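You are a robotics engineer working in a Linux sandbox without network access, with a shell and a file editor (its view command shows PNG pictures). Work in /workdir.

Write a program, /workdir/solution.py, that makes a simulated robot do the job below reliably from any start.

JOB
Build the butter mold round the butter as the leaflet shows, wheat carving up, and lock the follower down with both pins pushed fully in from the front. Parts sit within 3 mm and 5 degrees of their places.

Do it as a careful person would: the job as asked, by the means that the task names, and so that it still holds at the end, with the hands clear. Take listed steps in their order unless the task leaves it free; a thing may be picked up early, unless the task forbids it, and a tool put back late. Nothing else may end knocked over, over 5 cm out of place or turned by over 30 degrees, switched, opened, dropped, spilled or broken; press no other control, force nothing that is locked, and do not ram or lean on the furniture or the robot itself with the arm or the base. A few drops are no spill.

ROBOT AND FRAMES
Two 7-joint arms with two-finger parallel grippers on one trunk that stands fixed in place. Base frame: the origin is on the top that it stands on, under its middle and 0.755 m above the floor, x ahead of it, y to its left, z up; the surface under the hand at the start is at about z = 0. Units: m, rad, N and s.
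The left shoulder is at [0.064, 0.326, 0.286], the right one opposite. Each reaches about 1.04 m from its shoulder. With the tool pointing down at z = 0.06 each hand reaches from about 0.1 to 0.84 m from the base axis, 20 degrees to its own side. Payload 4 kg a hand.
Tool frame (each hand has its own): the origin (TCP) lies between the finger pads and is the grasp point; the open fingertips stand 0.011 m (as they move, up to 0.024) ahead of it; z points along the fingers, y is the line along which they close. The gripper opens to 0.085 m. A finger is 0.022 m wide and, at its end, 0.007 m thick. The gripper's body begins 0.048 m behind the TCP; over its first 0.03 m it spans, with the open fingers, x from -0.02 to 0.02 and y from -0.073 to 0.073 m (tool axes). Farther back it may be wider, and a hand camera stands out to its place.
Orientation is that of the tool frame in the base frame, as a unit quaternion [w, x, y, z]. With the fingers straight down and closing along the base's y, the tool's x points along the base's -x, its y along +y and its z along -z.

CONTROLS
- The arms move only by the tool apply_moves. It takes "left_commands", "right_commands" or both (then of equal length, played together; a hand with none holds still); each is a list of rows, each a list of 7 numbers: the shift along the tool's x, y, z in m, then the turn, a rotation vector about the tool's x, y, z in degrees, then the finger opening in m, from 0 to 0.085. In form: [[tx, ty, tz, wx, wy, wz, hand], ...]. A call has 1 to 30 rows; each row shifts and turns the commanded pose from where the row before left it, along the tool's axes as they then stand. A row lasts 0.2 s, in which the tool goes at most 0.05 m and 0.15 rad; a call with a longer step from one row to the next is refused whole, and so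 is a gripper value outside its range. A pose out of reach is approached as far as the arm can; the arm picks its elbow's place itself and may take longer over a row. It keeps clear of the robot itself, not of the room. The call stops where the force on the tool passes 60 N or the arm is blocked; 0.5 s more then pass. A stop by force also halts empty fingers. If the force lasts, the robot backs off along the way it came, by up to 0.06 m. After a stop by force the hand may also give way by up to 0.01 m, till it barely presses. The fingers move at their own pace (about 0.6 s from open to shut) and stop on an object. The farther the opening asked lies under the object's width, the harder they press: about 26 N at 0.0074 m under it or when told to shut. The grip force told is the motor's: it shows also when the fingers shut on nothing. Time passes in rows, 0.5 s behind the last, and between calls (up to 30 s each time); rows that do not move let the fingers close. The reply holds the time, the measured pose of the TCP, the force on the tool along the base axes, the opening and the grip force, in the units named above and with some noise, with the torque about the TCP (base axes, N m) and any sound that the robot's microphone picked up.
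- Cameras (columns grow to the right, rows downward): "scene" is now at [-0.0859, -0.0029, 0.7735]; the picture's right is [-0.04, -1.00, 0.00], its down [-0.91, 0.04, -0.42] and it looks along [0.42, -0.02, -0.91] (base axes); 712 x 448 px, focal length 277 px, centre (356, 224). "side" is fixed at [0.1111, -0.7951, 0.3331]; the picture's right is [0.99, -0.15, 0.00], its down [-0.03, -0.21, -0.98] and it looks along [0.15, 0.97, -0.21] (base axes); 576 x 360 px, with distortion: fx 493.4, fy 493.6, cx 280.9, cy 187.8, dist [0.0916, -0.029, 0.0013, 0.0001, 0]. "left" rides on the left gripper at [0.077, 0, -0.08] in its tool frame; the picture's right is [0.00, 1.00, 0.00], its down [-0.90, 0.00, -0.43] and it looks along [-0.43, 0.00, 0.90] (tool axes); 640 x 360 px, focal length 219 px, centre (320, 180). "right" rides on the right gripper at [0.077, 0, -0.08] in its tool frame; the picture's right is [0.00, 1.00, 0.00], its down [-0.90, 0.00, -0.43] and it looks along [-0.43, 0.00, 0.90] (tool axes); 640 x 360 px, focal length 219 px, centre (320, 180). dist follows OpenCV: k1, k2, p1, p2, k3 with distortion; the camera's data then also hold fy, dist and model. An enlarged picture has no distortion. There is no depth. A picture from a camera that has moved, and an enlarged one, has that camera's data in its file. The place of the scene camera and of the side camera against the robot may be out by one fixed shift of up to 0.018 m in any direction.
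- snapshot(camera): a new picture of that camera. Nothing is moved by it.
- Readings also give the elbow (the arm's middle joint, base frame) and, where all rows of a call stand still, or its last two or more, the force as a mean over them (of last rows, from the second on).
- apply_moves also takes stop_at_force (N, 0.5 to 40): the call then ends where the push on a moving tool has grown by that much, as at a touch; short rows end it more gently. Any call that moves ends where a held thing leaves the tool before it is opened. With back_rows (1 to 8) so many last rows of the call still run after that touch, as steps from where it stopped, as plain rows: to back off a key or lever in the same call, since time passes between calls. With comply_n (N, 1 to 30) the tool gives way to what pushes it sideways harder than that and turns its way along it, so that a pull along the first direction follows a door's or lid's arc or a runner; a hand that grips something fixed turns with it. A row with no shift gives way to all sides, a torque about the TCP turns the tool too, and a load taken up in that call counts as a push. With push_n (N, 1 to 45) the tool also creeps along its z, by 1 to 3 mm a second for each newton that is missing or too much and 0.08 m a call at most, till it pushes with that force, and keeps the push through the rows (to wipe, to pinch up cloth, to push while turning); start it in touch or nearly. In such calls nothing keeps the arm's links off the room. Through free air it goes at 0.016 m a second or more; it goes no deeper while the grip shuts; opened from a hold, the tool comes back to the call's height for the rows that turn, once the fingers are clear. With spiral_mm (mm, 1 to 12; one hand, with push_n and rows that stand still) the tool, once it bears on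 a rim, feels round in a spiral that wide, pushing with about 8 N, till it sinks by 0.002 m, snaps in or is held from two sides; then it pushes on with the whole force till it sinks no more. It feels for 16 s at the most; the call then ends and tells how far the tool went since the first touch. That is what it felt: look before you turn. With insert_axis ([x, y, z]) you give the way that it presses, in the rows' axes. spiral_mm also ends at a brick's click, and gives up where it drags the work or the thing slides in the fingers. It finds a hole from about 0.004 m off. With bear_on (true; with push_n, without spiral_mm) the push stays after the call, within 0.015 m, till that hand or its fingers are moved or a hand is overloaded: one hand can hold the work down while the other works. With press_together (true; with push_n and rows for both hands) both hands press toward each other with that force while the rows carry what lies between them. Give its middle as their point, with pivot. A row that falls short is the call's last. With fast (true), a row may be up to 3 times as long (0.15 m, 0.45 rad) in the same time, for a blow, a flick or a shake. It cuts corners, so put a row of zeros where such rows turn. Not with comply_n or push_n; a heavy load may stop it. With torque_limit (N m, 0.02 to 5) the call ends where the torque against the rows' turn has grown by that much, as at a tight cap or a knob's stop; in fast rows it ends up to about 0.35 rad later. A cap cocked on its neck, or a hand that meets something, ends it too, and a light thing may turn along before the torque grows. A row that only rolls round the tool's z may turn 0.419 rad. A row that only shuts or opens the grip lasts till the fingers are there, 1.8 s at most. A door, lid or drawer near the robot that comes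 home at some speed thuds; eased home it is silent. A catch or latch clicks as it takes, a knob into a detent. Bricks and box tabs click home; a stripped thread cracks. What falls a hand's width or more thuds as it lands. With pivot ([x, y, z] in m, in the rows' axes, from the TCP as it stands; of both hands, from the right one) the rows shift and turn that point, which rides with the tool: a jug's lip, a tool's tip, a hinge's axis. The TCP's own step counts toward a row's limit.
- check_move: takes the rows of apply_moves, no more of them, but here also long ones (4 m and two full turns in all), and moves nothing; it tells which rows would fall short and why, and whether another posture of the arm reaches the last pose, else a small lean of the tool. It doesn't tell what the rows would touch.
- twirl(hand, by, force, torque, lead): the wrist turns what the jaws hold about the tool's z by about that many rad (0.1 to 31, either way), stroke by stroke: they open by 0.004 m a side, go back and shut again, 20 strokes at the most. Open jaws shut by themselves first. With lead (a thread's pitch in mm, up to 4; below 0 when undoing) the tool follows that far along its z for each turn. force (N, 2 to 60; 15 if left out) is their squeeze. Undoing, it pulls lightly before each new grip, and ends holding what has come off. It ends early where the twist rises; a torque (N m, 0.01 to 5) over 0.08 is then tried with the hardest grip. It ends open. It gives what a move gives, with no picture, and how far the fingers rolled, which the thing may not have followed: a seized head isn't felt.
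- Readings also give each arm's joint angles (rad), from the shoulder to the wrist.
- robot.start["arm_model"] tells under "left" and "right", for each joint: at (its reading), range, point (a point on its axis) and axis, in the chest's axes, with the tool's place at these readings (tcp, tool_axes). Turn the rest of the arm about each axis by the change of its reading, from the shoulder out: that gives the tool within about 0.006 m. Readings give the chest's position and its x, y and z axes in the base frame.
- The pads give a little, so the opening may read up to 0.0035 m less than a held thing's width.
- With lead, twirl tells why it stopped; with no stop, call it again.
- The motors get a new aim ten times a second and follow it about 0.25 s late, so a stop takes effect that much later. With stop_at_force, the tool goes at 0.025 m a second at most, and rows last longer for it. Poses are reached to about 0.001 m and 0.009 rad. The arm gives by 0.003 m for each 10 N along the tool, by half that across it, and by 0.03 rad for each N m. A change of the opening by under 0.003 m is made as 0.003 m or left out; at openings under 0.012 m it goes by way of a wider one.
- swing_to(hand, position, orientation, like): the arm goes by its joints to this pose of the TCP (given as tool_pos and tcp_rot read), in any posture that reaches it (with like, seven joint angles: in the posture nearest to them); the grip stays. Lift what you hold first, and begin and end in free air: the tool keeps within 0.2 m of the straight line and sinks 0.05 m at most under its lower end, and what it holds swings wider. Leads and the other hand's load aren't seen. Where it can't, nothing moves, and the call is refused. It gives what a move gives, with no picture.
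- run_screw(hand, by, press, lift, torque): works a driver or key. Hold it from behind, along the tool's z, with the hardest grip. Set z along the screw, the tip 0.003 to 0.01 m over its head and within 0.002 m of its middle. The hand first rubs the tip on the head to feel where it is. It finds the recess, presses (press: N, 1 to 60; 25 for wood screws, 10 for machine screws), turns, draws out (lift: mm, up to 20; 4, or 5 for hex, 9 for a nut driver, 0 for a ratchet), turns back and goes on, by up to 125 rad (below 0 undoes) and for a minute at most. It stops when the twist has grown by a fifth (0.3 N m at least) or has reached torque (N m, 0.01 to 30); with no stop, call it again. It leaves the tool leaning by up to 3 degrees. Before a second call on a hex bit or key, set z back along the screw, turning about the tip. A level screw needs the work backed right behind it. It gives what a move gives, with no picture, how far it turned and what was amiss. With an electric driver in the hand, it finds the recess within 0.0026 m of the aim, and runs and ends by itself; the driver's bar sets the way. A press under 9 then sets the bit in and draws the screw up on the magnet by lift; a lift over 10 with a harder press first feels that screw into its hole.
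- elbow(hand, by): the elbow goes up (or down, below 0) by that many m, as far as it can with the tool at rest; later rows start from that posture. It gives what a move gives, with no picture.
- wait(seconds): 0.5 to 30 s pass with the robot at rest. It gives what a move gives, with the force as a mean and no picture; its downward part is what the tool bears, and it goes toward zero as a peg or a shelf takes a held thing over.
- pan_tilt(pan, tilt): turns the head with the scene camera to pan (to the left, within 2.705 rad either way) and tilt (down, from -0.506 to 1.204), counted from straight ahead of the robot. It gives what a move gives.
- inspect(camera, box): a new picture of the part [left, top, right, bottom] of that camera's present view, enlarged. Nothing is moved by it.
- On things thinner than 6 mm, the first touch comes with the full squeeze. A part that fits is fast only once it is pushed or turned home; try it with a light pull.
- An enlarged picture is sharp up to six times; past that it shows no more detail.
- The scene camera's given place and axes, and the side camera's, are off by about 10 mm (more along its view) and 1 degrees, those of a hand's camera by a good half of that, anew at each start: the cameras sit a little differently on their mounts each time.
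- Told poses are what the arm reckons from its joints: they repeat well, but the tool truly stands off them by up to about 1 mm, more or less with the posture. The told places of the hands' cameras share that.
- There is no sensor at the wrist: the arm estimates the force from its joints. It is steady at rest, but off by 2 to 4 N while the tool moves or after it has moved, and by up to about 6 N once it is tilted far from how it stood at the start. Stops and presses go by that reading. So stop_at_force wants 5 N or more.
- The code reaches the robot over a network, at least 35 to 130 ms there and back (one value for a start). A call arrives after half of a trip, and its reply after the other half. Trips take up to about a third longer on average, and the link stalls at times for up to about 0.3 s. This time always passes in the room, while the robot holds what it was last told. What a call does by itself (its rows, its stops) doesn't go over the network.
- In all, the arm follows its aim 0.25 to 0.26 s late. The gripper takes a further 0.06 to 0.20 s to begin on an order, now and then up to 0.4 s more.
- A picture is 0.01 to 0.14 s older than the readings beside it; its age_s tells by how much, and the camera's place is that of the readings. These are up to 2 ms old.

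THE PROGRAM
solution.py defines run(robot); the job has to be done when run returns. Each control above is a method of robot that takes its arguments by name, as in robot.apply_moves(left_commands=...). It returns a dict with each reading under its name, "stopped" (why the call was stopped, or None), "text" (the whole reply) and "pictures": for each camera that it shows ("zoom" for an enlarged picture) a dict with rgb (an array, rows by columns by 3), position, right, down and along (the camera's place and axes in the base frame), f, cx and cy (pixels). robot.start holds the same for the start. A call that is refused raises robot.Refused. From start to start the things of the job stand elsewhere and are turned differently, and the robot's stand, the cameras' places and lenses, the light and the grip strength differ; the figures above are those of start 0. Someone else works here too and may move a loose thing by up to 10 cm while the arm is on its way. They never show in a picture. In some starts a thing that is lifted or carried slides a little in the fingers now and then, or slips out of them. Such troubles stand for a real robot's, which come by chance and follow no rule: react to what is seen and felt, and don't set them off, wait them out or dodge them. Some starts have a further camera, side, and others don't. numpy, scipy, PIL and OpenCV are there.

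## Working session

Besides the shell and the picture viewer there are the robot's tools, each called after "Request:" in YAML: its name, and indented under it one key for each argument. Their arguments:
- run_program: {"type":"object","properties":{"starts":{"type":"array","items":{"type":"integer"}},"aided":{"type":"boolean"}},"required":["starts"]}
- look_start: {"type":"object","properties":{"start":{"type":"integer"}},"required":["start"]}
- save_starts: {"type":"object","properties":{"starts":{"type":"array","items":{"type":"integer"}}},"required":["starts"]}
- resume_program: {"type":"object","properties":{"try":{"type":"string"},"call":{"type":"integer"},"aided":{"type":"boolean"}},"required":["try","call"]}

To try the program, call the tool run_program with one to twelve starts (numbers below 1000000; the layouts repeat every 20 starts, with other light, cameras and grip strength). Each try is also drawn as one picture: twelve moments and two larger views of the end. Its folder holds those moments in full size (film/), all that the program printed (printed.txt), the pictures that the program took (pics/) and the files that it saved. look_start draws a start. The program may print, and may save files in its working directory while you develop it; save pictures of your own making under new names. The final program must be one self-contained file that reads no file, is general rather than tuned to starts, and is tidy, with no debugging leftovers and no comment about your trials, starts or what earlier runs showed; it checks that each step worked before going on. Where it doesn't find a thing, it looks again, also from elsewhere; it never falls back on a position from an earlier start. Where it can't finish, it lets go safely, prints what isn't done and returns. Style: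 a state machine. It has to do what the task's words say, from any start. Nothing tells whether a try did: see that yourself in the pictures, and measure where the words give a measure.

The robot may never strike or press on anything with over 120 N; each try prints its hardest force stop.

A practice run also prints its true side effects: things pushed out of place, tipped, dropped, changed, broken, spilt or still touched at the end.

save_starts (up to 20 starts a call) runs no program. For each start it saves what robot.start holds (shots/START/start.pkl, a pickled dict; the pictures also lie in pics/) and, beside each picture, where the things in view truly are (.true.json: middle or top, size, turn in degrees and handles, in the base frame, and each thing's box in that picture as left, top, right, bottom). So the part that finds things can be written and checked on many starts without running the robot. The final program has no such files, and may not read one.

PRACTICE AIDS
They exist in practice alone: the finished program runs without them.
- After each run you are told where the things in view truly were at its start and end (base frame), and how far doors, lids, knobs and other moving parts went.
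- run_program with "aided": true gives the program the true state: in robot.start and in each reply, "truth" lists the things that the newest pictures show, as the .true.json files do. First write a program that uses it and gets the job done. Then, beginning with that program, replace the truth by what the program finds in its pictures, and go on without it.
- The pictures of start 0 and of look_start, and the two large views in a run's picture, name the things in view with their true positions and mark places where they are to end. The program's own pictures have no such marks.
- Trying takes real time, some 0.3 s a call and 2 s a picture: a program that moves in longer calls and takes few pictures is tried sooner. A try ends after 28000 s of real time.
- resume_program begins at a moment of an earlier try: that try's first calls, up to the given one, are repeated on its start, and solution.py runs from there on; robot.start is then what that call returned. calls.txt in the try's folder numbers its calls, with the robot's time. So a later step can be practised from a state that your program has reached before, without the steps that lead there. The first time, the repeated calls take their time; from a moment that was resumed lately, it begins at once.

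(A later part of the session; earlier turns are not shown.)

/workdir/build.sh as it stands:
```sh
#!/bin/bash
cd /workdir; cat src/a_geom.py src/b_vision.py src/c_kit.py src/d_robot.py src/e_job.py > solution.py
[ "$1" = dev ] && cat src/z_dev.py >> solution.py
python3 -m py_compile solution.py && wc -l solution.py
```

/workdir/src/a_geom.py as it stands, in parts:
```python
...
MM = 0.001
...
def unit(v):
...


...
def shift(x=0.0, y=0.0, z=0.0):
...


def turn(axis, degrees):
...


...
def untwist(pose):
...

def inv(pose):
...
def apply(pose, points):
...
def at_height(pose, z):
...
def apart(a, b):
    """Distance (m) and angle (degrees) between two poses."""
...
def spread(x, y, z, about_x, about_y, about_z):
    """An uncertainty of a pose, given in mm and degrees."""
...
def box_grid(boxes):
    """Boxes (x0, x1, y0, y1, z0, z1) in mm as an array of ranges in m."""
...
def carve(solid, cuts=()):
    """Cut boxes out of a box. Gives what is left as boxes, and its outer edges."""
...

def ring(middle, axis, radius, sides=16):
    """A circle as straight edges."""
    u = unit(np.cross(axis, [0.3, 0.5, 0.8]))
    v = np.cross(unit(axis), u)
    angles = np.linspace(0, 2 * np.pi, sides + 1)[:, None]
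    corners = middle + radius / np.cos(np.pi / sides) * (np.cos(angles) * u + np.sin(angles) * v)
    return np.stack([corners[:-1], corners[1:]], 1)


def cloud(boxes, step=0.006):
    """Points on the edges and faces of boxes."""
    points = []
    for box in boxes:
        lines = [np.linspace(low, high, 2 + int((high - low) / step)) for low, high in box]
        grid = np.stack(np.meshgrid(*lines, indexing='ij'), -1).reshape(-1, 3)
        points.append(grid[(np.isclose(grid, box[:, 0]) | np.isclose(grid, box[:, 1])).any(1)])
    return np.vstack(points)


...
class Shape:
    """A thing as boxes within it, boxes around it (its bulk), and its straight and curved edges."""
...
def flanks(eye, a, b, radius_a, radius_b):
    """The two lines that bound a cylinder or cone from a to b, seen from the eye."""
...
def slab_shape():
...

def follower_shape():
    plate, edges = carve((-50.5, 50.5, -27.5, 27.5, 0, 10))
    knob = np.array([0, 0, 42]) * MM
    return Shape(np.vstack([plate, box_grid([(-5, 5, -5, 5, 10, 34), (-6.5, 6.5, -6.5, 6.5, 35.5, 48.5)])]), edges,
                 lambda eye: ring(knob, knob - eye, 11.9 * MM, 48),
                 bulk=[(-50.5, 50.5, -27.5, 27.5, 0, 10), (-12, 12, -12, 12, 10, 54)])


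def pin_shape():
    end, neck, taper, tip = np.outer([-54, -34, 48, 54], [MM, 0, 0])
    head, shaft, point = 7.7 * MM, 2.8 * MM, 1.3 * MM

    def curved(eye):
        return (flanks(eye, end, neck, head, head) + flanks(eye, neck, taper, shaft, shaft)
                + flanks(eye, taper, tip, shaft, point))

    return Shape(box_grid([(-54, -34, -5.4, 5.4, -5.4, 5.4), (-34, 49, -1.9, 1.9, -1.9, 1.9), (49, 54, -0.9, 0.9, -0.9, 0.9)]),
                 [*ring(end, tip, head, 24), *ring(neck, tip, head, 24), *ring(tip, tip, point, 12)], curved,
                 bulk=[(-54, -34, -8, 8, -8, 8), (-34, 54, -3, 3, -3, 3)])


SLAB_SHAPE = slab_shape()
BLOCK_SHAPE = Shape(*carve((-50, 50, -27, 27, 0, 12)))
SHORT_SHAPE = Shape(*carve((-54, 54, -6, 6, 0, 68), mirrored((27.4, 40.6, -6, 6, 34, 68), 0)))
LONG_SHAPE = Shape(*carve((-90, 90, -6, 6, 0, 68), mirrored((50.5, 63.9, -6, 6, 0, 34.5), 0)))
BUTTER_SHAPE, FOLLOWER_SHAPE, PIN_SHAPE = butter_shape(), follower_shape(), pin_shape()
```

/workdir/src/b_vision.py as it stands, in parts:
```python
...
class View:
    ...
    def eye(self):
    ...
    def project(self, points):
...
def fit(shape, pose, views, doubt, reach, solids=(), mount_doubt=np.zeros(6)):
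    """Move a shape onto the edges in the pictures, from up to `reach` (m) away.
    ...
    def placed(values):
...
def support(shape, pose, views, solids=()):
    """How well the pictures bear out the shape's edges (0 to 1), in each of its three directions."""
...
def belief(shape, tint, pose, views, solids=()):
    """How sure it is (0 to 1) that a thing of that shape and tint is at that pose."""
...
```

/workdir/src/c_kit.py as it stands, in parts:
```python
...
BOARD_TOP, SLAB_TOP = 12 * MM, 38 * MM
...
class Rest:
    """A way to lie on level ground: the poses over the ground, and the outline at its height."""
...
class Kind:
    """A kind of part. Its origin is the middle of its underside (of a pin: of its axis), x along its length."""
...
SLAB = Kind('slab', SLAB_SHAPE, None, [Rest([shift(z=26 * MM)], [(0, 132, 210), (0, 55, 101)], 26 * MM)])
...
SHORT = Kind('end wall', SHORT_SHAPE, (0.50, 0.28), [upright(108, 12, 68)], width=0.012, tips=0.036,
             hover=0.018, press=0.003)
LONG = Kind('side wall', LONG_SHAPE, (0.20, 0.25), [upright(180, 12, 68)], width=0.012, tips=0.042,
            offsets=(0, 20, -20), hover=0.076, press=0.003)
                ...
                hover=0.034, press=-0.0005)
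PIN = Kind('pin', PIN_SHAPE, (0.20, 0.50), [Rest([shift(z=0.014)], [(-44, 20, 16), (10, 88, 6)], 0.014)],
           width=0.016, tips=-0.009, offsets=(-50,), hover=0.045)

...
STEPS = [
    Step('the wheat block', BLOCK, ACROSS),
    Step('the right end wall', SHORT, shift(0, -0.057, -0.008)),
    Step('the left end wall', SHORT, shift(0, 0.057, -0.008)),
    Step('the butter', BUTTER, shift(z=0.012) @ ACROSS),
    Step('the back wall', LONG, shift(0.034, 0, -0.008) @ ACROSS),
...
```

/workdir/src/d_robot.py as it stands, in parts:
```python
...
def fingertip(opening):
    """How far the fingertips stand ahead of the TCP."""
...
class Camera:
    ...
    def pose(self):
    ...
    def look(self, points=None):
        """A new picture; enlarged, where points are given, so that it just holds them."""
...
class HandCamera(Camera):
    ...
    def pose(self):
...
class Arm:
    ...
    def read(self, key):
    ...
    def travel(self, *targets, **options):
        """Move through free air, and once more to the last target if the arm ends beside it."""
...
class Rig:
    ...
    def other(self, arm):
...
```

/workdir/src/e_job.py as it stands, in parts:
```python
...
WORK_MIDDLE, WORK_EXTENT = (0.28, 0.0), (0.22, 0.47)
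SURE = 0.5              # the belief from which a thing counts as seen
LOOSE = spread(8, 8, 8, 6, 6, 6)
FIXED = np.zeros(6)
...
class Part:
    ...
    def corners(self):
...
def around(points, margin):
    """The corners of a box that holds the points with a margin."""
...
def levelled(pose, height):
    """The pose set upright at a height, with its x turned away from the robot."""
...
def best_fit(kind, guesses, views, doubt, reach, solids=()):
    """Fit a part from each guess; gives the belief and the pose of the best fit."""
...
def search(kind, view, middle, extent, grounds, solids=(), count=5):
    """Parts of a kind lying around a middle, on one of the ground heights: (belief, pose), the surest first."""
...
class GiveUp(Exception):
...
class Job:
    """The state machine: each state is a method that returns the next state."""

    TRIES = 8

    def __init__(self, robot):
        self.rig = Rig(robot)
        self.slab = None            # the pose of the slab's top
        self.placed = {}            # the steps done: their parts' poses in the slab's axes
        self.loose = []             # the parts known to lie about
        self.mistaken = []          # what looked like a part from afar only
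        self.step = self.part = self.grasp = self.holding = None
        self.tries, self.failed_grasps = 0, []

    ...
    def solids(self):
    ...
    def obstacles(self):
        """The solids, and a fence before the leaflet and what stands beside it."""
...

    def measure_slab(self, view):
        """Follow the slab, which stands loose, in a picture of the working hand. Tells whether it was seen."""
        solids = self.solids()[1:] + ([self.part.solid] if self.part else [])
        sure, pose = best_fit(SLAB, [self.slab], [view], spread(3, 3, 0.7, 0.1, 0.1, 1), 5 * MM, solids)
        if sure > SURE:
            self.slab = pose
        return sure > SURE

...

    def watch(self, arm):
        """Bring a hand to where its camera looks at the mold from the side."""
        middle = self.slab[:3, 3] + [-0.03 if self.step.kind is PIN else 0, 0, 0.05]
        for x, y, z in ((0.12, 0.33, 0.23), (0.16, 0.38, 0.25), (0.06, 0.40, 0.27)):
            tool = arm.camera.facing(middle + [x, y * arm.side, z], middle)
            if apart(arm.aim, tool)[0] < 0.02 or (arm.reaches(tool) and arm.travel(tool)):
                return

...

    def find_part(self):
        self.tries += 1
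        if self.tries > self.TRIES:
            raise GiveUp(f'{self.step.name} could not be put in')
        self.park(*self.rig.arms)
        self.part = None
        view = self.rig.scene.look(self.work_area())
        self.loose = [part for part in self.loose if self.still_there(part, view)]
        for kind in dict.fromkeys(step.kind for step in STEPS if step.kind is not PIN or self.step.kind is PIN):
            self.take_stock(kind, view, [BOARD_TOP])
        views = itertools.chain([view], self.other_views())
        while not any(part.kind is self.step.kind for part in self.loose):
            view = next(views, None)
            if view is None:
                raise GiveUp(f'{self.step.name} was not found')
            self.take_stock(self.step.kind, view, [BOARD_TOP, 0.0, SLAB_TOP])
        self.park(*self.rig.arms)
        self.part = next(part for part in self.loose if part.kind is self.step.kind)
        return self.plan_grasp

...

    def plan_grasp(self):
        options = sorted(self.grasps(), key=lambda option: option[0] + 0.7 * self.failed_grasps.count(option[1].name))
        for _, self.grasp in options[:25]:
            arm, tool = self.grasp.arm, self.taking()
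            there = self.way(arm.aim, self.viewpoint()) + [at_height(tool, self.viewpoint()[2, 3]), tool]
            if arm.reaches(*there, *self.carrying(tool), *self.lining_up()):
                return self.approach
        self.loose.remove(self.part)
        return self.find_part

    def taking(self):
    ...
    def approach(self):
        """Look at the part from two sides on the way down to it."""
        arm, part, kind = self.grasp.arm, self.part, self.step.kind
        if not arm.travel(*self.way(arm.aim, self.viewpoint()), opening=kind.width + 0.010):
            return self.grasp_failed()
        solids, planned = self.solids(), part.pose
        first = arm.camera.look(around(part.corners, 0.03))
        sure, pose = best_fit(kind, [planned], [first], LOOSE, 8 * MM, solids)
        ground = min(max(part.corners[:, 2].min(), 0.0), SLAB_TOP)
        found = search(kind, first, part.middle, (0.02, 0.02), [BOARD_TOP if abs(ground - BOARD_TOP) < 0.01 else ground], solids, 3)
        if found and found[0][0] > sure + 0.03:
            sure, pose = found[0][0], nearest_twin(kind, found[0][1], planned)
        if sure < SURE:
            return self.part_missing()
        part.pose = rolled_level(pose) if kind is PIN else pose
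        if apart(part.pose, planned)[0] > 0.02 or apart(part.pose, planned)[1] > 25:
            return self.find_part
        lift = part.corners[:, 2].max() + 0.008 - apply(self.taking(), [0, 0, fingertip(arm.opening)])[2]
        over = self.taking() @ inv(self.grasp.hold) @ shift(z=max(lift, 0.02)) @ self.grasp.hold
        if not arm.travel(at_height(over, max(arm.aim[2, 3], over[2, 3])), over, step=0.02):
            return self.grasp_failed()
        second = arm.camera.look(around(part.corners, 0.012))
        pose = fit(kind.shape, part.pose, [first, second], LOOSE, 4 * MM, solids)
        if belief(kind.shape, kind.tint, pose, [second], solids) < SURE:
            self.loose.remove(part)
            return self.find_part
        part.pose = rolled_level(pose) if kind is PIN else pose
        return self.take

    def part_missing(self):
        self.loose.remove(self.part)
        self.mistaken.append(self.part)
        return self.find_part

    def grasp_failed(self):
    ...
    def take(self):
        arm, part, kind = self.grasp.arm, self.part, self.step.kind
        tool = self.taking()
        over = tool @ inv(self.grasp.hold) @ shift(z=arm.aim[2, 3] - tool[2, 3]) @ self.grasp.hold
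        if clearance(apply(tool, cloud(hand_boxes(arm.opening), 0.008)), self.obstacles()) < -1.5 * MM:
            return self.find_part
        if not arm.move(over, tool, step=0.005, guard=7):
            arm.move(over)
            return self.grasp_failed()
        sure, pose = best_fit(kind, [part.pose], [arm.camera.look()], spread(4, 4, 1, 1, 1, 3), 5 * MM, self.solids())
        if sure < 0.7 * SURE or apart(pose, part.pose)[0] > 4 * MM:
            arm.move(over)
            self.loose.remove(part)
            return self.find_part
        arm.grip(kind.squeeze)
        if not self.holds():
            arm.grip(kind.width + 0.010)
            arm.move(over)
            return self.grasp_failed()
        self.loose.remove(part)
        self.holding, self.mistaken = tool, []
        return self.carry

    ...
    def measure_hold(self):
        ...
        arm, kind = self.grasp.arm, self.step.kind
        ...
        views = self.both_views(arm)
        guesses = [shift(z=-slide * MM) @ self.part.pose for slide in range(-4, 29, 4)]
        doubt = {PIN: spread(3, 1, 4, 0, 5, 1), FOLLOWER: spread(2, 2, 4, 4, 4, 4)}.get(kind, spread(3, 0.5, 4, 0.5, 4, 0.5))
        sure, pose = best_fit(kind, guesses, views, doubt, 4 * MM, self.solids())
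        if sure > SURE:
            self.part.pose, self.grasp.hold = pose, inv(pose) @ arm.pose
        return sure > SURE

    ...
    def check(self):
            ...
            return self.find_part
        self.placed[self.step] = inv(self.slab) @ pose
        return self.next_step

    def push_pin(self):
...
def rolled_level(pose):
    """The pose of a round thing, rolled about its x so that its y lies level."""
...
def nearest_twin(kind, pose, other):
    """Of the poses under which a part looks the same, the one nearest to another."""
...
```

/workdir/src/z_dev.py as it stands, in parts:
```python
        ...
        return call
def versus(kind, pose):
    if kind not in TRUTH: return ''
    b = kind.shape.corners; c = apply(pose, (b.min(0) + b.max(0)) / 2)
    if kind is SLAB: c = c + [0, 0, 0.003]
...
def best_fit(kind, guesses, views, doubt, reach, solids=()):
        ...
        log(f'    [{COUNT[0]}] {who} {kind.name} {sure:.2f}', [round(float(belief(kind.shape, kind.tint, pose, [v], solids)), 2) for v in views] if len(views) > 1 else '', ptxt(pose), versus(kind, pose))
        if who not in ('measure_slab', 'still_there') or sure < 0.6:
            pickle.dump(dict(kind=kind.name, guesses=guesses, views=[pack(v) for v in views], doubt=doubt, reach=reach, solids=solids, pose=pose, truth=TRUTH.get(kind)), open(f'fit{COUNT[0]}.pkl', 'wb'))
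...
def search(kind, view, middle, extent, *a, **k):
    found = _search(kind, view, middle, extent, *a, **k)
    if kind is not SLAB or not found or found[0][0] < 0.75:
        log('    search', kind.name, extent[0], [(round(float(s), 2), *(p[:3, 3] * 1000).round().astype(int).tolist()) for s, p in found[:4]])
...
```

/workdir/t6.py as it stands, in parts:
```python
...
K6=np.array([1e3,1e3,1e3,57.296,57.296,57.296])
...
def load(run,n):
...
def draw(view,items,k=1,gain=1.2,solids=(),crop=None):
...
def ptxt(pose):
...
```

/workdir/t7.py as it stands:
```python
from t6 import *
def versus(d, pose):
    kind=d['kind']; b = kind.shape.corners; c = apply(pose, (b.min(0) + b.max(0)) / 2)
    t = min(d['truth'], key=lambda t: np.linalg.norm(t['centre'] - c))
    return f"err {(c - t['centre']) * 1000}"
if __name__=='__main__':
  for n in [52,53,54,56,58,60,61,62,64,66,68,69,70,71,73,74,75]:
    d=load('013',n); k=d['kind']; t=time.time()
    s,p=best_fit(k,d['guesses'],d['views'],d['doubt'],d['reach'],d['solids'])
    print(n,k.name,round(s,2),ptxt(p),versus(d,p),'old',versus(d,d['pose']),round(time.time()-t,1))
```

View /workdir/v/p2.png

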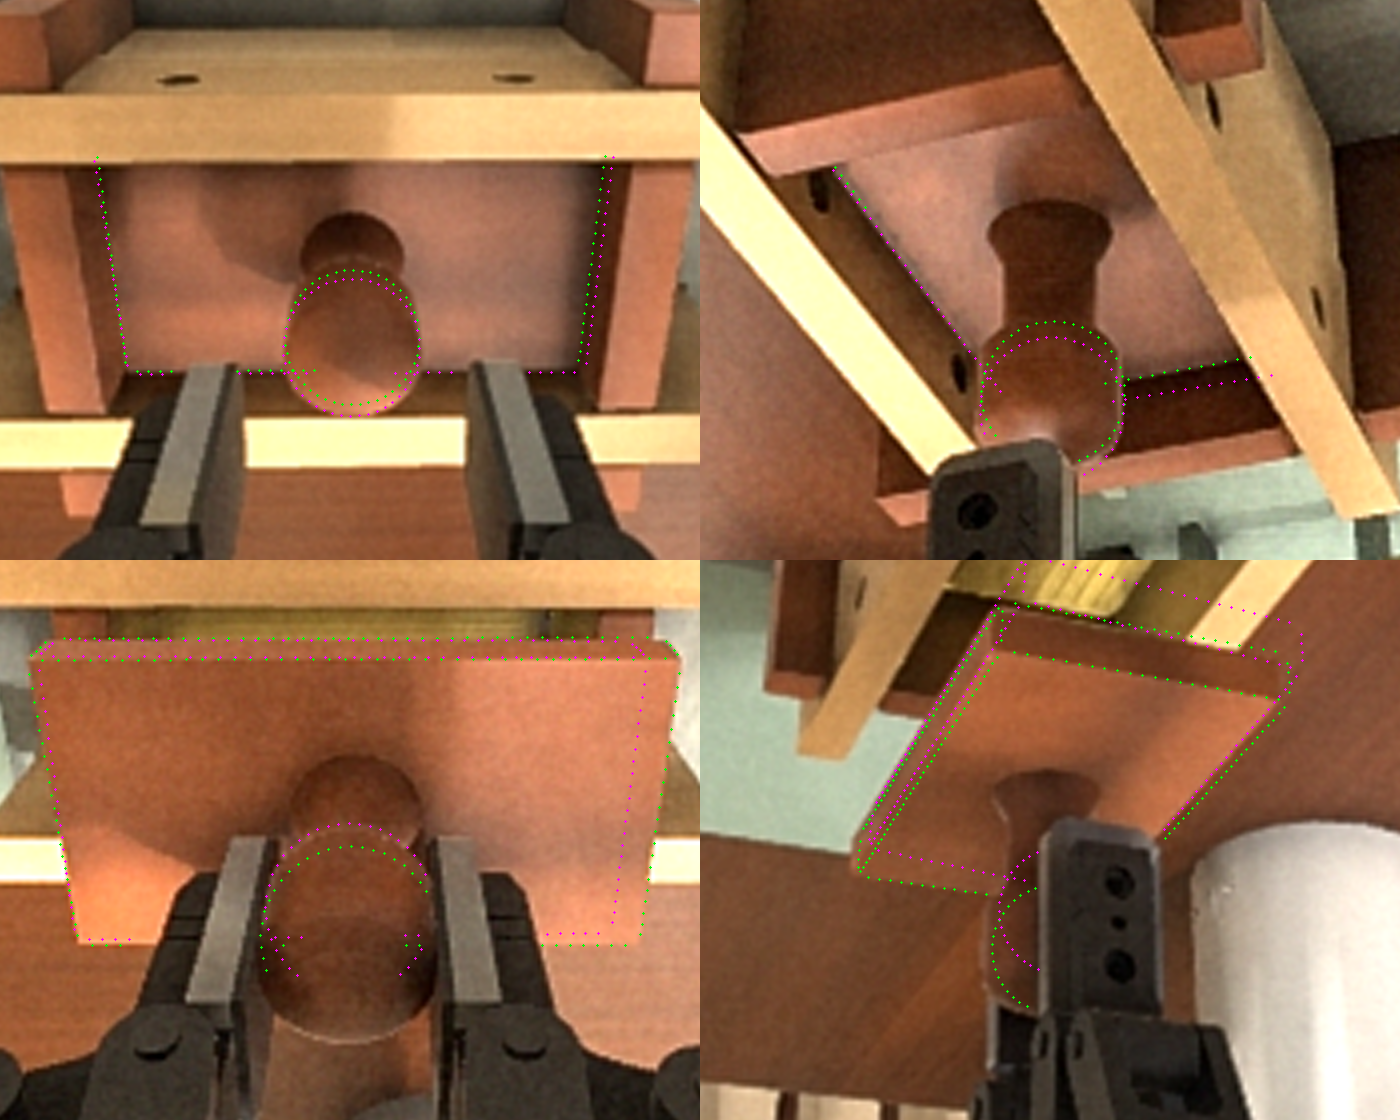

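```bash
cd /workdir; cat > t8.py <<'EOF'
from t7 import *
def circle(middle, axis, radius, count):
    u = unit(np.cross(axis, [0.3, 0.5, 0.8])); angles = np.linspace(0, 2*np.pi, count+1)[:, None]
    return middle + radius*(np.cos(angles)*u + np.sin(angles)*np.cross(unit(axis), u))
def rounded(eye, core, radius, count=36):
    ways = circle(np.zeros(3), core.mean(0)-eye, 1.0, count)
    c = core[(ways@core.T).argmax(1)] + radius*ways
    return np.stack([c[:-1], c[1:]], 1)
def knob(rho,z0,z1,R=12):
    core=np.vstack([circle(np.array([0,0,z])*MM,[0,0,1],(R-rho)*MM,36) for z in (z0+rho,z1-rho)])
    return Shape(box_grid([(-1,1,-1,1,40,41)]),curved=lambda eye: rounded(eye,core,rho*MM))
if __name__=='__main__':
  plate=Shape(*carve((-50.5, 50.5, -27.5, 27.5, 0, 10)))
  data=[]
  for n in (52,53,54,60,61,68):
    d=load('013',n); t=d['truth'][0]
    T=shift(*t['centre'])@shift(0,-0.0012,-0.027)@turn('z',t['yaw'])
    for v in d['views']:
        p=fit(plate,T,[v],spread(2,2,0,0,0,1),2*MM,d['solids']); data.append((v,p,d['solids'])); print(n,ptxt(p))
  res=[]
  for rho in (3,4,5,6,7,8,10):
    for z0 in (26,28,30,32,34):
      for z1 in (52,53,54):
        if z0+rho<=z1-rho:
          S=knob(rho,z0,z1); res.append((np.mean([support(S,p,[v],s) for v,p,s in data]),rho,z0,z1))
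  res.sort(reverse=True); print(res[:8])
  S=knob(*res[0][1:]); ims=[]
  base=Shape(box_grid([(-1,1,-1,1,40,41)]),ring(np.array([0,0,10])*MM,[0,0,1],10*MM,24))
  for v,p,s in data:
    im=draw(v,[(S,p),(base,p)],4,1.6,s); c=(v.project(apply(p,[0,0,0.03]))*4).astype(int); im=np.pad(im,((400,400),(400,400),(0,0)))
    ims.append(im[c[1]+400-220:c[1]+400+220,c[0]+400-170:c[0]+400+170])
  cv2.imwrite('v/p2.png',np.vstack([np.hstack(ims[:4]),np.hstack(ims[4:8])]))
EOF
python3 t8.py
```

```text
52 [299.23 183.47  12.  ] [0.03 0.   0.  ]
53 [233.32 238.97  12.  ] [-2.57  0.    0.  ]
54 [233.53 239.18  12.  ] [-2.55  0.    0.  ]
60 [266.    28.72  72.  ] [-90.07   0.     0.  ]
60 [266.    28.38  72.  ] [-89.99   0.     0.  ]
61 [266.    28.42  72.  ] [-90.01   0.     0.  ]
68 [265.49  28.2   72.  ] [-90.33   0.     0.  ]
68 [266.21  27.98  72.  ] [-89.97   0.     0.  ]
[(np.float64(0.8288165440424207), 5, 32, 53), (np.float64(0.8280688637007922), 4, 32, 52), (np.float64(0.8129800302388649), 5, 32, 52), (np.float64(0.8097627721994394), 3, 34, 52), (np.float64(0.8081221860099006), 7, 30, 54), (np.float64(0.7984024371478937), 4, 32, 53), (np.float64(0.7935205708934091), 5, 32, 54), (np.float64(0.7921419943264949), 3, 32, 52)]
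```

View /workdir/v/p2.png

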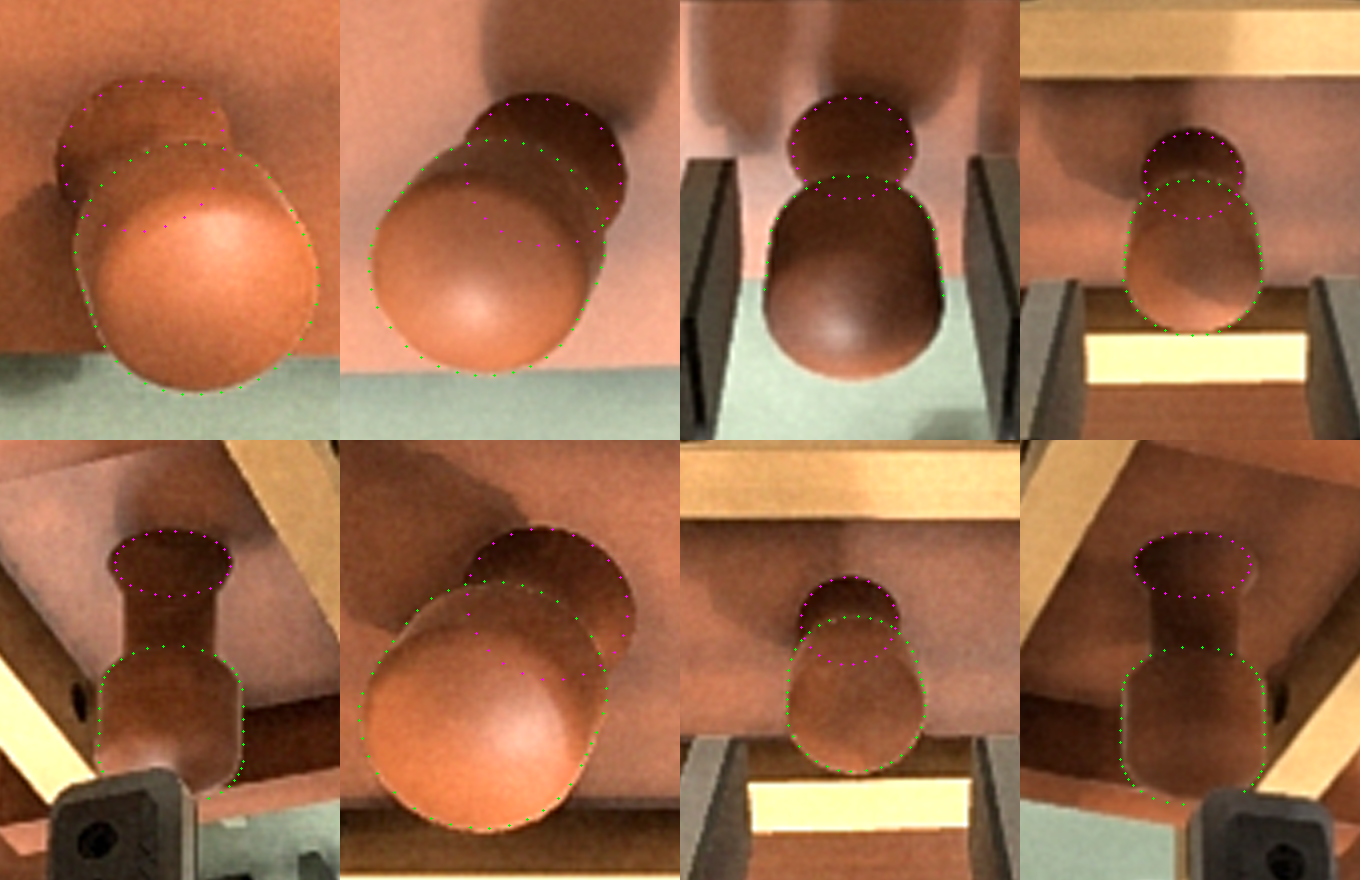

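```bash
cd /workdir; python3 - <<'EOF'
s=open('src/a_geom.py').read()
old=s[s.index('def ring('):s.index('def cloud(')]
new='''def circle(middle, axis, radius, sides=24):
    """The corners of a circle, the first one twice."""
    u = unit(np.cross(axis, [0.3, 0.5, 0.8]))
    angles = np.linspace(0, 2 * np.pi, sides + 1)[:, None]
    return middle + radius * (np.cos(angles) * u + np.sin(angles) * np.cross(unit(axis), u))


def chain(corners):
    """The edges from each corner to the next."""
    return list(zip(corners[:-1], corners[1:]))


'''
s=s.replace(old,new)
old=s[s.index('def follower_shape():'):s.index('SLAB_SHAPE = slab_shape()')]
new='''def follower_shape():
    plate, edges = carve((-50.5, 50.5, -27.5, 27.5, 0, 10))
    foot, stem_low, stem_high, knob_low, knob_high = np.outer([10, 16, 30, 37, 48], [0, 0, MM])
    knob = np.vstack([circle(middle, foot, 7 * MM, 36) for middle in (knob_low, knob_high)])

    def curved(eye):
        outward = circle(0, knob.mean(0) - eye, 5 * MM, 36)
        return (chain(knob[(outward @ knob.T).argmax(1)] + outward)
                + flanks(eye, stem_low, stem_high, 7.5 * MM, 7.5 * MM))

    within = box_grid([(-5, 5, -5, 5, 10, 36), (-10.5, 10.5, -5, 5, 36, 49), (-5, 5, -10.5, 10.5, 36, 49)])
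    return Shape(np.vstack([plate, within]), [*edges, *chain(circle(foot, foot, 10.3 * MM))], curved,
                 bulk=[(-50.5, 50.5, -27.5, 27.5, 0, 10), (-12, 12, -12, 12, 10, 54)])


def pin_shape():
    end, neck, taper, tip = np.outer([-54, -34, 48, 54], [MM, 0, 0])
    head, shaft, point = 7.7 * MM, 2.8 * MM, 1.3 * MM

    def curved(eye):
        return (flanks(eye, end, neck, head, head) + flanks(eye, neck, taper, shaft, shaft)
                + flanks(eye, taper, tip, shaft, point))

    within = box_grid([(-54, -34, -5.4, 5.4, -5.4, 5.4), (-34, 49, -1.9, 1.9, -1.9, 1.9), (49, 54, -0.9, 0.9, -0.9, 0.9)])
    rims = chain(circle(end, tip, head)) + chain(circle(neck, tip, head)) + chain(circle(tip, tip, point, 12))
    return Shape(within, rims, curved, bulk=[(-54, -34, -8, 8, -8, 8), (-34, 54, -3, 3, -3, 3)])


def joined(outlined, others):
    """One shape from (pose, shape) pairs that stand square to each other; the others only hide edges."""
    boxes = [np.sort(apply(pose, shape.boxes.swapaxes(1, 2)).swapaxes(1, 2)) for pose, shape in outlined + others]
    return Shape(np.vstack(boxes), np.vstack([apply(pose, shape.edges) for pose, shape in outlined]))


'''
s=s.replace(old,new)
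open('src/a_geom.py','w').write(s)

s=open('src/c_kit.py').read()
s=s.replace('''PIN = Kind('pin', PIN_SHAPE, (0.20, 0.50), [Rest([shift(z=0.014)], [(-44, 20, 16), (10, 88, 6)], 0.014)],
''','''PIN_CRADLED, PIN_LYING = shift(z=0.018), shift(z=0.006) @ turn('y', 3.5)
PIN = Kind('pin', PIN_SHAPE, (0.20, 0.50), [Rest([PIN_CRADLED, PIN_LYING], [(-44, 20, 16), (10, 88, 6)], 0.014)],
''')
s=s.rstrip('\n')+'''


def mold_of(steps):
    """The slab with the parts of these steps in their places."""
    walls = [(step.place, step.kind.shape) for step in steps if step.kind in (SHORT, LONG)]
    others = [(step.place, step.kind.shape) for step in steps if step.kind not in (SHORT, LONG)]
    return Kind('mold', joined([(np.eye(4), SLAB_SHAPE), *walls], others), None, SLAB.rests)
'''
open('src/c_kit.py','w').write(s)
EOF
python3 t7.py
cat > t9.py <<'EOF'
from t7 import *
for n,steps in ((56,6),(58,6),(60,6),(64,6),(66,6),(68,6),(47,5),(49,5),(37,4),(29,3),(20,2),(12,1)):
    d=load('013',n); slab=d['solids'][0][0]; M=mold_of(STEPS[:steps]); t=time.time()
    sol=d['solids'][steps+1:]+[(d['pose'],d['kind'].shape.bulk)]
    s,p=best_fit(M,[slab],d['views'][:1],spread(3, 3, 0.7, 0.1, 0.1, 1),5*MM,sol)
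    v=d['views'][1]; p0=v.pose.copy()
    fit(M.shape, p, [v], FIXED, 4 * MM, sol, mount_doubt=spread(2, 2, 2, 0.15, 0.15, 0.15))
    print(n,round(s,2),ptxt(slab),'->',ptxt(p),round(support(M.shape,p,[v],sol),2),(untwist(inv(p0)@v.pose)*K6),round(time.time()-t,1))
    k=d['kind']; s,q=best_fit(k,d['guesses'],d['views'],d['doubt'],d['reach'],[(p@inv(slab)@a,b) for a,b in d['solids']])
    print('     ',k.name,round(s,2),versus(d,q),ptxt(q),[round(belief(k.shape,k.tint,q,[v],d['solids']),2) for v in d['views']])
EOF
python3 t9.py
```

```text
52 follower 0.87 [299.19 183.67  11.75] [0.05 0.28 0.56] err [-0.68 -1.59 -0.25] old err [-0.23 -1.38 -1.55] 0.1
53 follower 0.77 [233.33 238.92  11.96] [177.4   -0.25   0.35] err [ 0.46 -0.92 -0.04] old err [ 0.33 -0.93  0.32] 0.1
54 follower 0.66 [233.54 238.8   11.91] [177.48  -0.01   0.86] err [ 0.57 -0.79 -0.1 ] old err [ 0.46 -0.75 -0.12] 0.1
56 follower 0.74 [266.06  28.1  136.42] [90.18 -0.59 -1.  ] err [-0.41 -1.18  0.41] old err [-0.45 -1.11  0.48] 2.0
58 follower 0.71 [266.2   28.91 106.03] [89.73 -0.38  0.3 ] err [ 0.34 -1.27  0.03] old err [ 0.34 -1.25  0.05] 2.0
60 follower 0.7 [266.11  28.57  71.82] [89.54 -0.01 -0.43] err [-0.09 -1.43 -0.18] old err [ 0.7  -1.5   3.19] 0.9
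61 follower 0.89 [266.49  28.31  72.13] [89.45 -0.05 -1.13] err [-0.04 -1.71  0.13] old err [-1.56 -1.37  1.1 ] 0.1
62 follower 0.74 [265.92  28.11  71.52] [90.39  0.08 -0.02] err [-0.09 -1.85 -0.48] old err [-4.32 -2.14 -0.43] 0.1
64 follower 0.53 [267.9   29.43 128.28] [89.38 -2.07  1.98] err [-3.18 -0.55 -7.76] old err [-2.82 -0.72 -8.01] 2.0
66 follower 0.55 [267.22  27.96 110.62] [89.88 -0.24 -0.65] err [-2.09 -1.16 -3.38] old err [-2.54 -1.89 -4.45] 2.0
68 follower 0.81 [265.99  28.13  71.75] [89.7   0.04 -1.12] err [ 0.46 -1.85 -0.25] old err [ 0.15 -1.85 -0.33] 0.9
69 pin 0.75 [ 236.57 -218.66   21.79] [ 0.06 -0.42 -0.06] err [ 0.57 -3.66 -8.21] old err [  0.05  -4.08 -10.26] 0.1
70 pin 0.74 [ 234.91 -141.8    28.66] [ 0.27 -0.94 -0.06] err [-1.09 -1.8  -1.34] old err [-2.63 -2.91 -6.68] 0.1
71 pin 0.72 [ 236.3  -218.39   22.08] [ 0.01 -0.49 -0.02] err [ 0.3  -3.39 -7.92] old err [ -0.24  -3.91 -10.39] 0.1
73 pin 0.53 [ 231.18 -143.25   22.26] [ 0.15 -1.09  0.  ] err [-4.82 -3.25 -7.74] old err [-5.42 -3.34 -7.81] 0.1
74 pin 0.77 [ 233.64 -142.78   24.44] [ 0.33 -1.24 -0.06] err [-2.36 -2.78 -5.56] old err [-3.41 -3.65 -9.57] 0.1
75 pin 0.82 [ 236.29 -218.79   19.74] [ 0.27 -1.71  0.03] err [  0.29  -3.79 -10.26] old err [ -0.07  -4.16 -12.03] 0.1
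56 0.89 [266.3   28.76  38.23] [-0.26 -0.04  0.06] -> [265.4   29.02  38.08] [ 0.04 -0.01  0.04] 0.91 [-1.56  0.72 -0.05  0.1   0.04 -0.05] 1.5
      follower 0.81 err [-0.63 -1.17  0.33] [265.75  28.11 136.33] [90.34 -0.59 -0.82] [np.float64(0.81), np.float64(0.8)]
58 0.91 [266.9   28.88  37.73] [ 0.   -0.03  0.06] -> [265.18  29.09  37.68] [0.04 0.06 0.02] 0.53 [-1.12  0.8  -0.3   0.07 -0.05 -0.06] 1.4
      follower 0.67 err [-0.12 -1.34  0.05] [266.09  28.89 106.06] [89.98 -0.49 -0.46] [np.float64(0.81), np.float64(0.54)]
60 0.9 [267.01  28.82  37.91] [ 0.12 -0.03  0.06] -> [265.68  29.05  38.33] [0.05 0.06 0.05] 0.92 [ 0.11  0.71 -0.3   0.1   0.1   0.09] 1.4
      follower 0.74 err [ 0.48 -1.46  0.18] [266.63  28.56  72.18] [89.88 -0.06 -0.31] [np.float64(0.76), np.float64(0.58)]
64 0.86 [266.12  28.5   37.97] [-0.05 -0.03  0.06] -> [264.49  28.32  38.04] [-0.01  0.04  0.07] 0.92 [ 1.24  0.56  0.33  0.03  0.05 -0.01] 1.4
      follower 0.81 err [-0.68 -1.7   0.09] [271.3   27.06 136.09] [90.53  0.5   0.05] [np.float64(0.82), np.float64(0.8)]
66 0.88 [265.19  28.36  37.88] [-0.24 -0.03  0.05] -> [264.59  28.15  38.11] [0.03 0.01 0.08] 0.92 [ 0.03  0.26  0.07  0.01  0.09 -0.08] 1.4
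      follower 0.62 err [-2.05 -0.83 -1.97] [267.83  27.78 112.05] [90.18  0.84 -1.86] [np.float64(0.57), np.float64(0.66)]
68 0.9 [265.4   28.41  37.9 ] [-0.16 -0.03  0.04] -> [264.87  28.32  38.33] [ 0.01 -0.04  0.05] 0.9 [ 0.68  0.46  0.11 -0.   -0.01 -0.08] 1.4
      follower 0.82 err [ 0.2  -1.81  0.13] [265.49  28.22  72.13] [89.44 -0.07 -0.62] [np.float64(0.79), np.float64(0.83)]
47 0.86 [264.96  28.72  38.03] [-0.01 -0.04  0.05] -> [265.3   29.02  38.33] [0.05 0.01 0.  ] 0.9 [-0.16  0.69 -0.27  0.1  -0.01  0.03] 1.1
      side wall 0.94 err [-0.1  -0.81  0.96] [229.94  28.29 134.96] [-90.13   0.17   0.07] [np.float64(0.96), np.float64(0.93)]
49 0.9 [265.12  29.05  38.39] [ 0.06 -0.04  0.06] -> [265.26  29.38  38.54] [ 0.03 -0.    0.01] 0.9 [-0.18  0.52 -0.43  0.08 -0.02  0.06] 1.1
      side wall 0.93 err [-0.52 -0.91  0.52] [231.55  29.18 105.52] [-90.05   0.16   0.11] [np.float64(0.98), np.float64(0.92)]
37 0.92 [264.04  28.59  37.96] [ 0.01 -0.06  0.01] -> [264.05  28.55  37.8 ] [ 0.   -0.04  0.06] 0.86 [ 0.03  0.51 -0.51  0.08  0.02  0.  ] 0.9
      side wall 0.91 err [-0.75 -1.89  1.25] [296.34  28.11 134.25] [90.38  0.01 -0.15] [np.float64(0.93), np.float64(0.9)]
29 0.87 [264.15  28.65  37.67] [ 0.03 -0.07 -0.02] -> [264.25  28.33  37.4 ] [-0.02 -0.04  0.06] 0.86 [ 0.3   0.35 -0.63  0.09 -0.02  0.01] 0.9
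      butter 0.73 err [ 0.07 -1.81 -0.65] [265.09  29.08 135.35] [90.35  0.58 -0.07] [np.float64(0.66), np.float64(0.8)]
20 0.83 [264.46  28.29  38.  ] [ 0.04 -0.06 -0.  ] -> [264.61  28.06  38.21] [ 0.24 -0.05  0.03] 0.89 [-0.16  0.36 -0.74  0.03  0.04 -0.04] 0.7
      end wall 0.75 err [-0.87 -1.26  1.02] [264.28  85.03  78.02] [179.76   0.25  -0.49] [np.float64(0.77), np.float64(0.72)]
12 0.85 [264.25  28.59  37.91] [ 0.02 -0.03 -0.01] -> [264.24  28.58  37.91] [ 0.01 -0.05  0.  ] 0.87 [-0.29  0.27 -0.24  0.03  0.03  0.03] 0.5
      end wall 0.83 err [-0.24 -1.42  0.76] [265.82 -29.37  80.76] [179.69   0.11  -0.09] [np.float64(0.87), np.float64(0.72)]
```

```bash
cd /workdir; cat > t10.py <<'EOF'
from t7 import *
ims=[]
for n in (69,70,71,72,74,75):
    d=load('013',n); v=d['views'][0]; t=time.time()
    f=search(PIN,v,Part(PIN,d['guesses'][0]).middle,(0.02,0.02),[BOARD_TOP],d['solids'],3)
    print(n,[(round(float(s),2),versus(d,p)) for s,p in f],round(time.time()-t,1))
    im=draw(v,[(PIN_SHAPE,f[0][1])],4); c=(v.project(f[0][1][:3,3])*4).astype(int); im=np.pad(im,((500,500),(500,500),(0,0)))
    ims.append(im[c[1]+500-460:c[1]+500+460,c[0]+500-110:c[0]+500+110])
cv2.imwrite('v/p2.png',np.hstack(ims))
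d=load('013',73); t=time.time()
f=search(PIN,d['views'][0],WORK_MIDDLE,WORK_EXTENT,[BOARD_TOP],d['solids'],8); print([(round(float(s),2),versus(d,p)) for s,p in f],round(time.time()-t,1))
EOF
python3 t10.py
```

```text
69 [(0.85, 'err [-0.7  -1.75  0.05]'), (0.64, 'err [ 8.48 -2.09 -1.47]')] 1.5
70 [(0.77, 'err [-3.21 -3.17 -8.56]'), (0.55, 'err [ 7.27 -2.13 -2.79]'), (0.51, 'err [18.63 -1.91 -3.77]')] 1.5
71 [(0.85, 'err [-0.86 -1.69 -0.39]'), (0.69, 'err [ 6.08 -2.74 -4.92]'), (0.63, 'err [18.68 -2.23 -2.84]')] 1.5
72 [(0.74, 'err [-0.72 -1.5  -0.02]'), (0.5, 'err [18.88 -1.7  -1.02]')] 1.4
74 [(0.77, 'err [-1.13 -1.94 -1.28]'), (0.59, 'err [ 8.2  -1.57  0.31]')] 1.4
75 [(0.86, 'err [-1.2  -1.61 -0.62]'), (0.66, 'err [ 14.15  -4.62 -14.08]')] 1.4
[(0.79, 'err [  5.55  -3.92 -11.32]'), (0.77, 'err [16.81 -1.63  0.55]'), (0.65, 'err [-14.56  -2.27  -1.13]'), (0.64, 'err [-15.    -1.96   0.35]')] 10.8
```

```bash
cd /workdir; python3 - <<'EOF'
s=open('src/e_job.py').read()
def rep(a,b,n=1):
    global s
    assert s.count(a)>=1,a
    s=s.replace(a,b)
rep('''        self.placed = {}            # the steps done: their parts' poses in the slab's axes
''','''        self.placed = {}            # the steps done: their parts' poses in the slab's axes
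        self.mold = SLAB            # the look of the slab with these parts
''')
old=s[s.index('    def measure_slab(self, view):'):s.index('    def watch(self, arm):')]
new='''    def before_mold(self):
        """The solids that may hide some of the mold."""
        return [part.solid for part in {*self.loose, self.part} if part]

    def measure_mold(self, view):
        """Follow the mold, which stands loose, in a picture of the working hand. Tells whether it was seen."""
        sure, pose = best_fit(self.mold, [self.slab], [view], spread(3, 3, 0.7, 0.1, 0.1, 1), 5 * MM, self.before_mold())
        if sure < 0.7:
            for _, found in search(self.mold, view, self.slab[:3, 3], (0.12, 0.12), [BOARD_TOP], self.before_mold())[:1]:
                sure, pose = best_fit(self.mold, [self.slab, levelled(found, SLAB_TOP)], [view],
                                      spread(3, 3, 0.7, 0.1, 0.1, 1), 5 * MM, self.before_mold())
        if sure > SURE:
            self.slab = pose
        return sure > SURE

    def align(self, view):
        """Correct a picture's pose by the mold in it. Tells whether the mold is where it was."""
        fit(self.mold.shape, self.slab, [view], FIXED, 4 * MM, self.before_mold(), spread(2, 2, 2, 0.15, 0.15, 0.15))
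        return support(self.mold.shape, self.slab, [view], self.before_mold()) > 0.6

    def both_views(self, arm):
        """The mold and the part at hand, seen by the working hand and from the side by the other."""
        own = arm.camera.look()
        self.measure_mold(own)
        side = self.rig.other(arm).camera.look(np.vstack([Part(SLAB, self.slab).corners, around(self.part.corners, 0.01)]))
        return [own, side] if self.align(side) else [own]

'''
rep(old,new)
rep('''    def find_part(self):
        self.tries += 1
        if self.tries > self.TRIES:
            raise GiveUp(f'{self.step.name} could not be put in')
        self.park''','''    def count_try(self):
        self.tries += 1
        if self.tries > self.TRIES:
            raise GiveUp(f'{self.step.name} could not be put in')

    def find_part(self):
        self.park''')
rep('''            view = next(views, None)
            if view is None:
                raise GiveUp(f'{self.step.name} was not found')
''','''            view = next(views, None)
            if view is None and self.mistaken:
                self.mistaken = []
                return self.find_part
            if view is None:
                raise GiveUp(f'{self.step.name} was not found')
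''')
rep('''    def plan_grasp(self):
''','''    def plan_grasp(self):
        self.count_try()
''')
old=s[s.index('        first = arm.camera.look(around(part.corners, 0.03))'):s.index('    def part_missing(self):')]
new='''        first = arm.camera.look(around(part.corners, 0.03))
        sure, pose = best_fit(kind, [planned], [first], LOOSE, 8 * MM, solids)
        ground = min(max(part.corners[:, 2].min(), 0.0), SLAB_TOP)
        found = search(kind, first, part.middle, (0.03, 0.03), [BOARD_TOP if abs(ground - BOARD_TOP) < 0.012 else ground], solids, 3)
        if found and found[0][0] > sure + 0.01:
            sure, pose = found[0][0], nearest_twin(kind, found[0][1], planned)
        if sure < SURE:
            return self.part_missing()
        part.pose = rolled_level(pose) if kind is PIN else pose
        if apart(part.pose, planned)[0] > 0.025 or apart(part.pose, planned)[1] > 25:
            return self.plan_grasp
        lift = part.corners[:, 2].max() + 0.012 - apply(self.taking(), [0, 0, fingertip(arm.opening)])[2]
        over = self.taking() @ inv(self.grasp.hold) @ shift(z=max(lift, 0.02)) @ self.grasp.hold
        if not arm.travel(at_height(over, max(arm.aim[2, 3], over[2, 3])), over, step=0.02):
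            return self.grasp_failed()
        second = arm.camera.look(around(part.corners, 0.012))
        guesses = [shift(*depth * MM * unit(first.eye - part.middle)) @ part.pose for depth in (0, 5, -5, 10, -10)]
        _, pose = best_fit(kind, guesses, [first, second], LOOSE, 4 * MM, solids)
        if belief(kind.shape, kind.tint, pose, [second], solids) < SURE:
            self.loose.remove(part)
            return self.find_part
        part.pose = rolled_level(pose) if kind is PIN else pose
        return self.take

'''
rep(old,new)
rep('''self.obstacles()) < -1.5 * MM:
            return self.find_part''','''self.obstacles()) < -1.5 * MM:
            return self.plan_grasp''')
rep('''        guesses = [shift(z=-slide * MM) @ self.part.pose for slide in range(-4, 29, 4)]
''','')
rep('''        sure, pose = best_fit(kind, guesses, views, doubt, 4 * MM, self.solids())
        if sure > SURE:
            self.part.pose, self.grasp.hold''','''        sure, pose = best_fit(kind, [self.part.pose], views, doubt, 4 * MM, self.solids())
        if sure < 0.8 or apart(pose, self.part.pose)[0] > 2 * MM:
            guesses = [shift(z=-slide * MM) @ self.part.pose for slide in range(-4, 29, 4)]
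            guesses += [shift(*side * MM * arm.pose[:3, 0]) @ self.part.pose for side in (5, -5)]
            sure, pose = best_fit(kind, guesses, views, doubt, 4 * MM, self.solids())
        if sure > SURE:
            self.part.pose, self.grasp.hold''')
rep('''        self.placed[self.step] = inv(self.slab) @ pose
''','''        self.placed[self.step] = inv(self.slab) @ pose
        self.mold = mold_of(self.placed)
''')
rep('''        self.tries += 1
        if self.tries > self.TRIES:
            raise GiveUp(f'{self.step.name} does not go fully in')
''','''        self.count_try()
''')
rep('TRIES = 8','TRIES = 10')
open('src/e_job.py','w').write(s)
s=open('src/z_dev.py').read()
rep("def versus(kind, pose):\n","def versus(kind, pose):\n    if kind.name == 'mold': kind = SLAB\n")
rep("('measure_slab', 'still_there')","('measure_mold', 'still_there')")
rep("if kind is not SLAB or not found","if kind is not SLAB or not found")
open('src/z_dev.py','w').write(s)
EOF
./build.sh dev
```

```text
1381 solution.py
```

Request:
run_program:
  starts: [24]
  aided: true

```text
start 24: the program ran to its end; ended at 505 s after 242 calls; force stops 0; side effects: mold butter broken; picture: runs/014_start24/film.png
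truly, at the start (base frame, m): carved wheat block middle [0.196, 0.317, 0.018], turned 178.0 degrees; short end wall middle [0.355, 0.315, 0.046], turned 0.0 degrees; long side wall middle [0.33, -0.185, 0.046], turned -90.0 degrees; locking pin middle [0.236, -0.14, 0.03], turned -90.0 degrees; short end wall middle [0.355, 0.25, 0.046], turned 0.0 degrees; long side wall middle [0.395, -0.185, 0.046], turned -90.0 degrees; locking pin middle [0.236, -0.215, 0.03], turned -90.0 degrees; worked butter middle [0.388, 0.095, 0.023], turned -90.0 degrees; follower middle [0.3, 0.185, 0.039], turned 0.0 degrees; dinner candle middle [0.693, 0.418, 0.238], turned 109.0 degrees; dinner candle middle [0.628, 0.574, 0.238], turned 119.0 degrees; soapstone slab middle [0.265, 0.03, 0.028], turned -90.0 degrees; butter making board middle [0.3, 0.03, 0.017], turned -90.0 degrees; candlestick middle [0.693, 0.417, 0.07], turned -75.0 degrees; candlestick middle [0.629, 0.572, 0.07], turned -65.0 degrees; leaflet middle [0.665, 0.1, 0.133], turned -90.0 degrees
truly, at the end (base frame, m): carved wheat block middle [0.265, 0.03, 0.044], turned -90.0 degrees; short end wall middle [0.264, 0.087, 0.064], turned 0.0 degrees; long side wall middle [0.33, -0.185, 0.046], turned -90.0 degrees; locking pin middle [0.236, -0.14, 0.03], turned -90.0 degrees; short end wall middle [0.265, -0.027, 0.064], turned 0.0 degrees; long side wall middle [0.395, -0.185, 0.046], turned -90.0 degrees; locking pin middle [0.236, -0.215, 0.03], turned -90.0 degrees; worked butter middle [0.394, 0.094, 0.023], turned -90.0 degrees; follower middle [0.3, 0.185, 0.039], turned 0.0 degrees; dinner candle middle [0.628, 0.574, 0.238], turned 119.0 degrees; dinner candle middle [0.693, 0.418, 0.238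], turned 109.0 degrees
the butter slipped out of the fingers; looking for it
Stopped: the butter could not be put in. Not done: the butter, the back wall, the front wall, the follower, the left pin, the right pin
{'find_part': 12, 'approach': 14, 'carry': 4, 'dropped': 1, 'put_back': 0, 'push_pin': 0} 423
```

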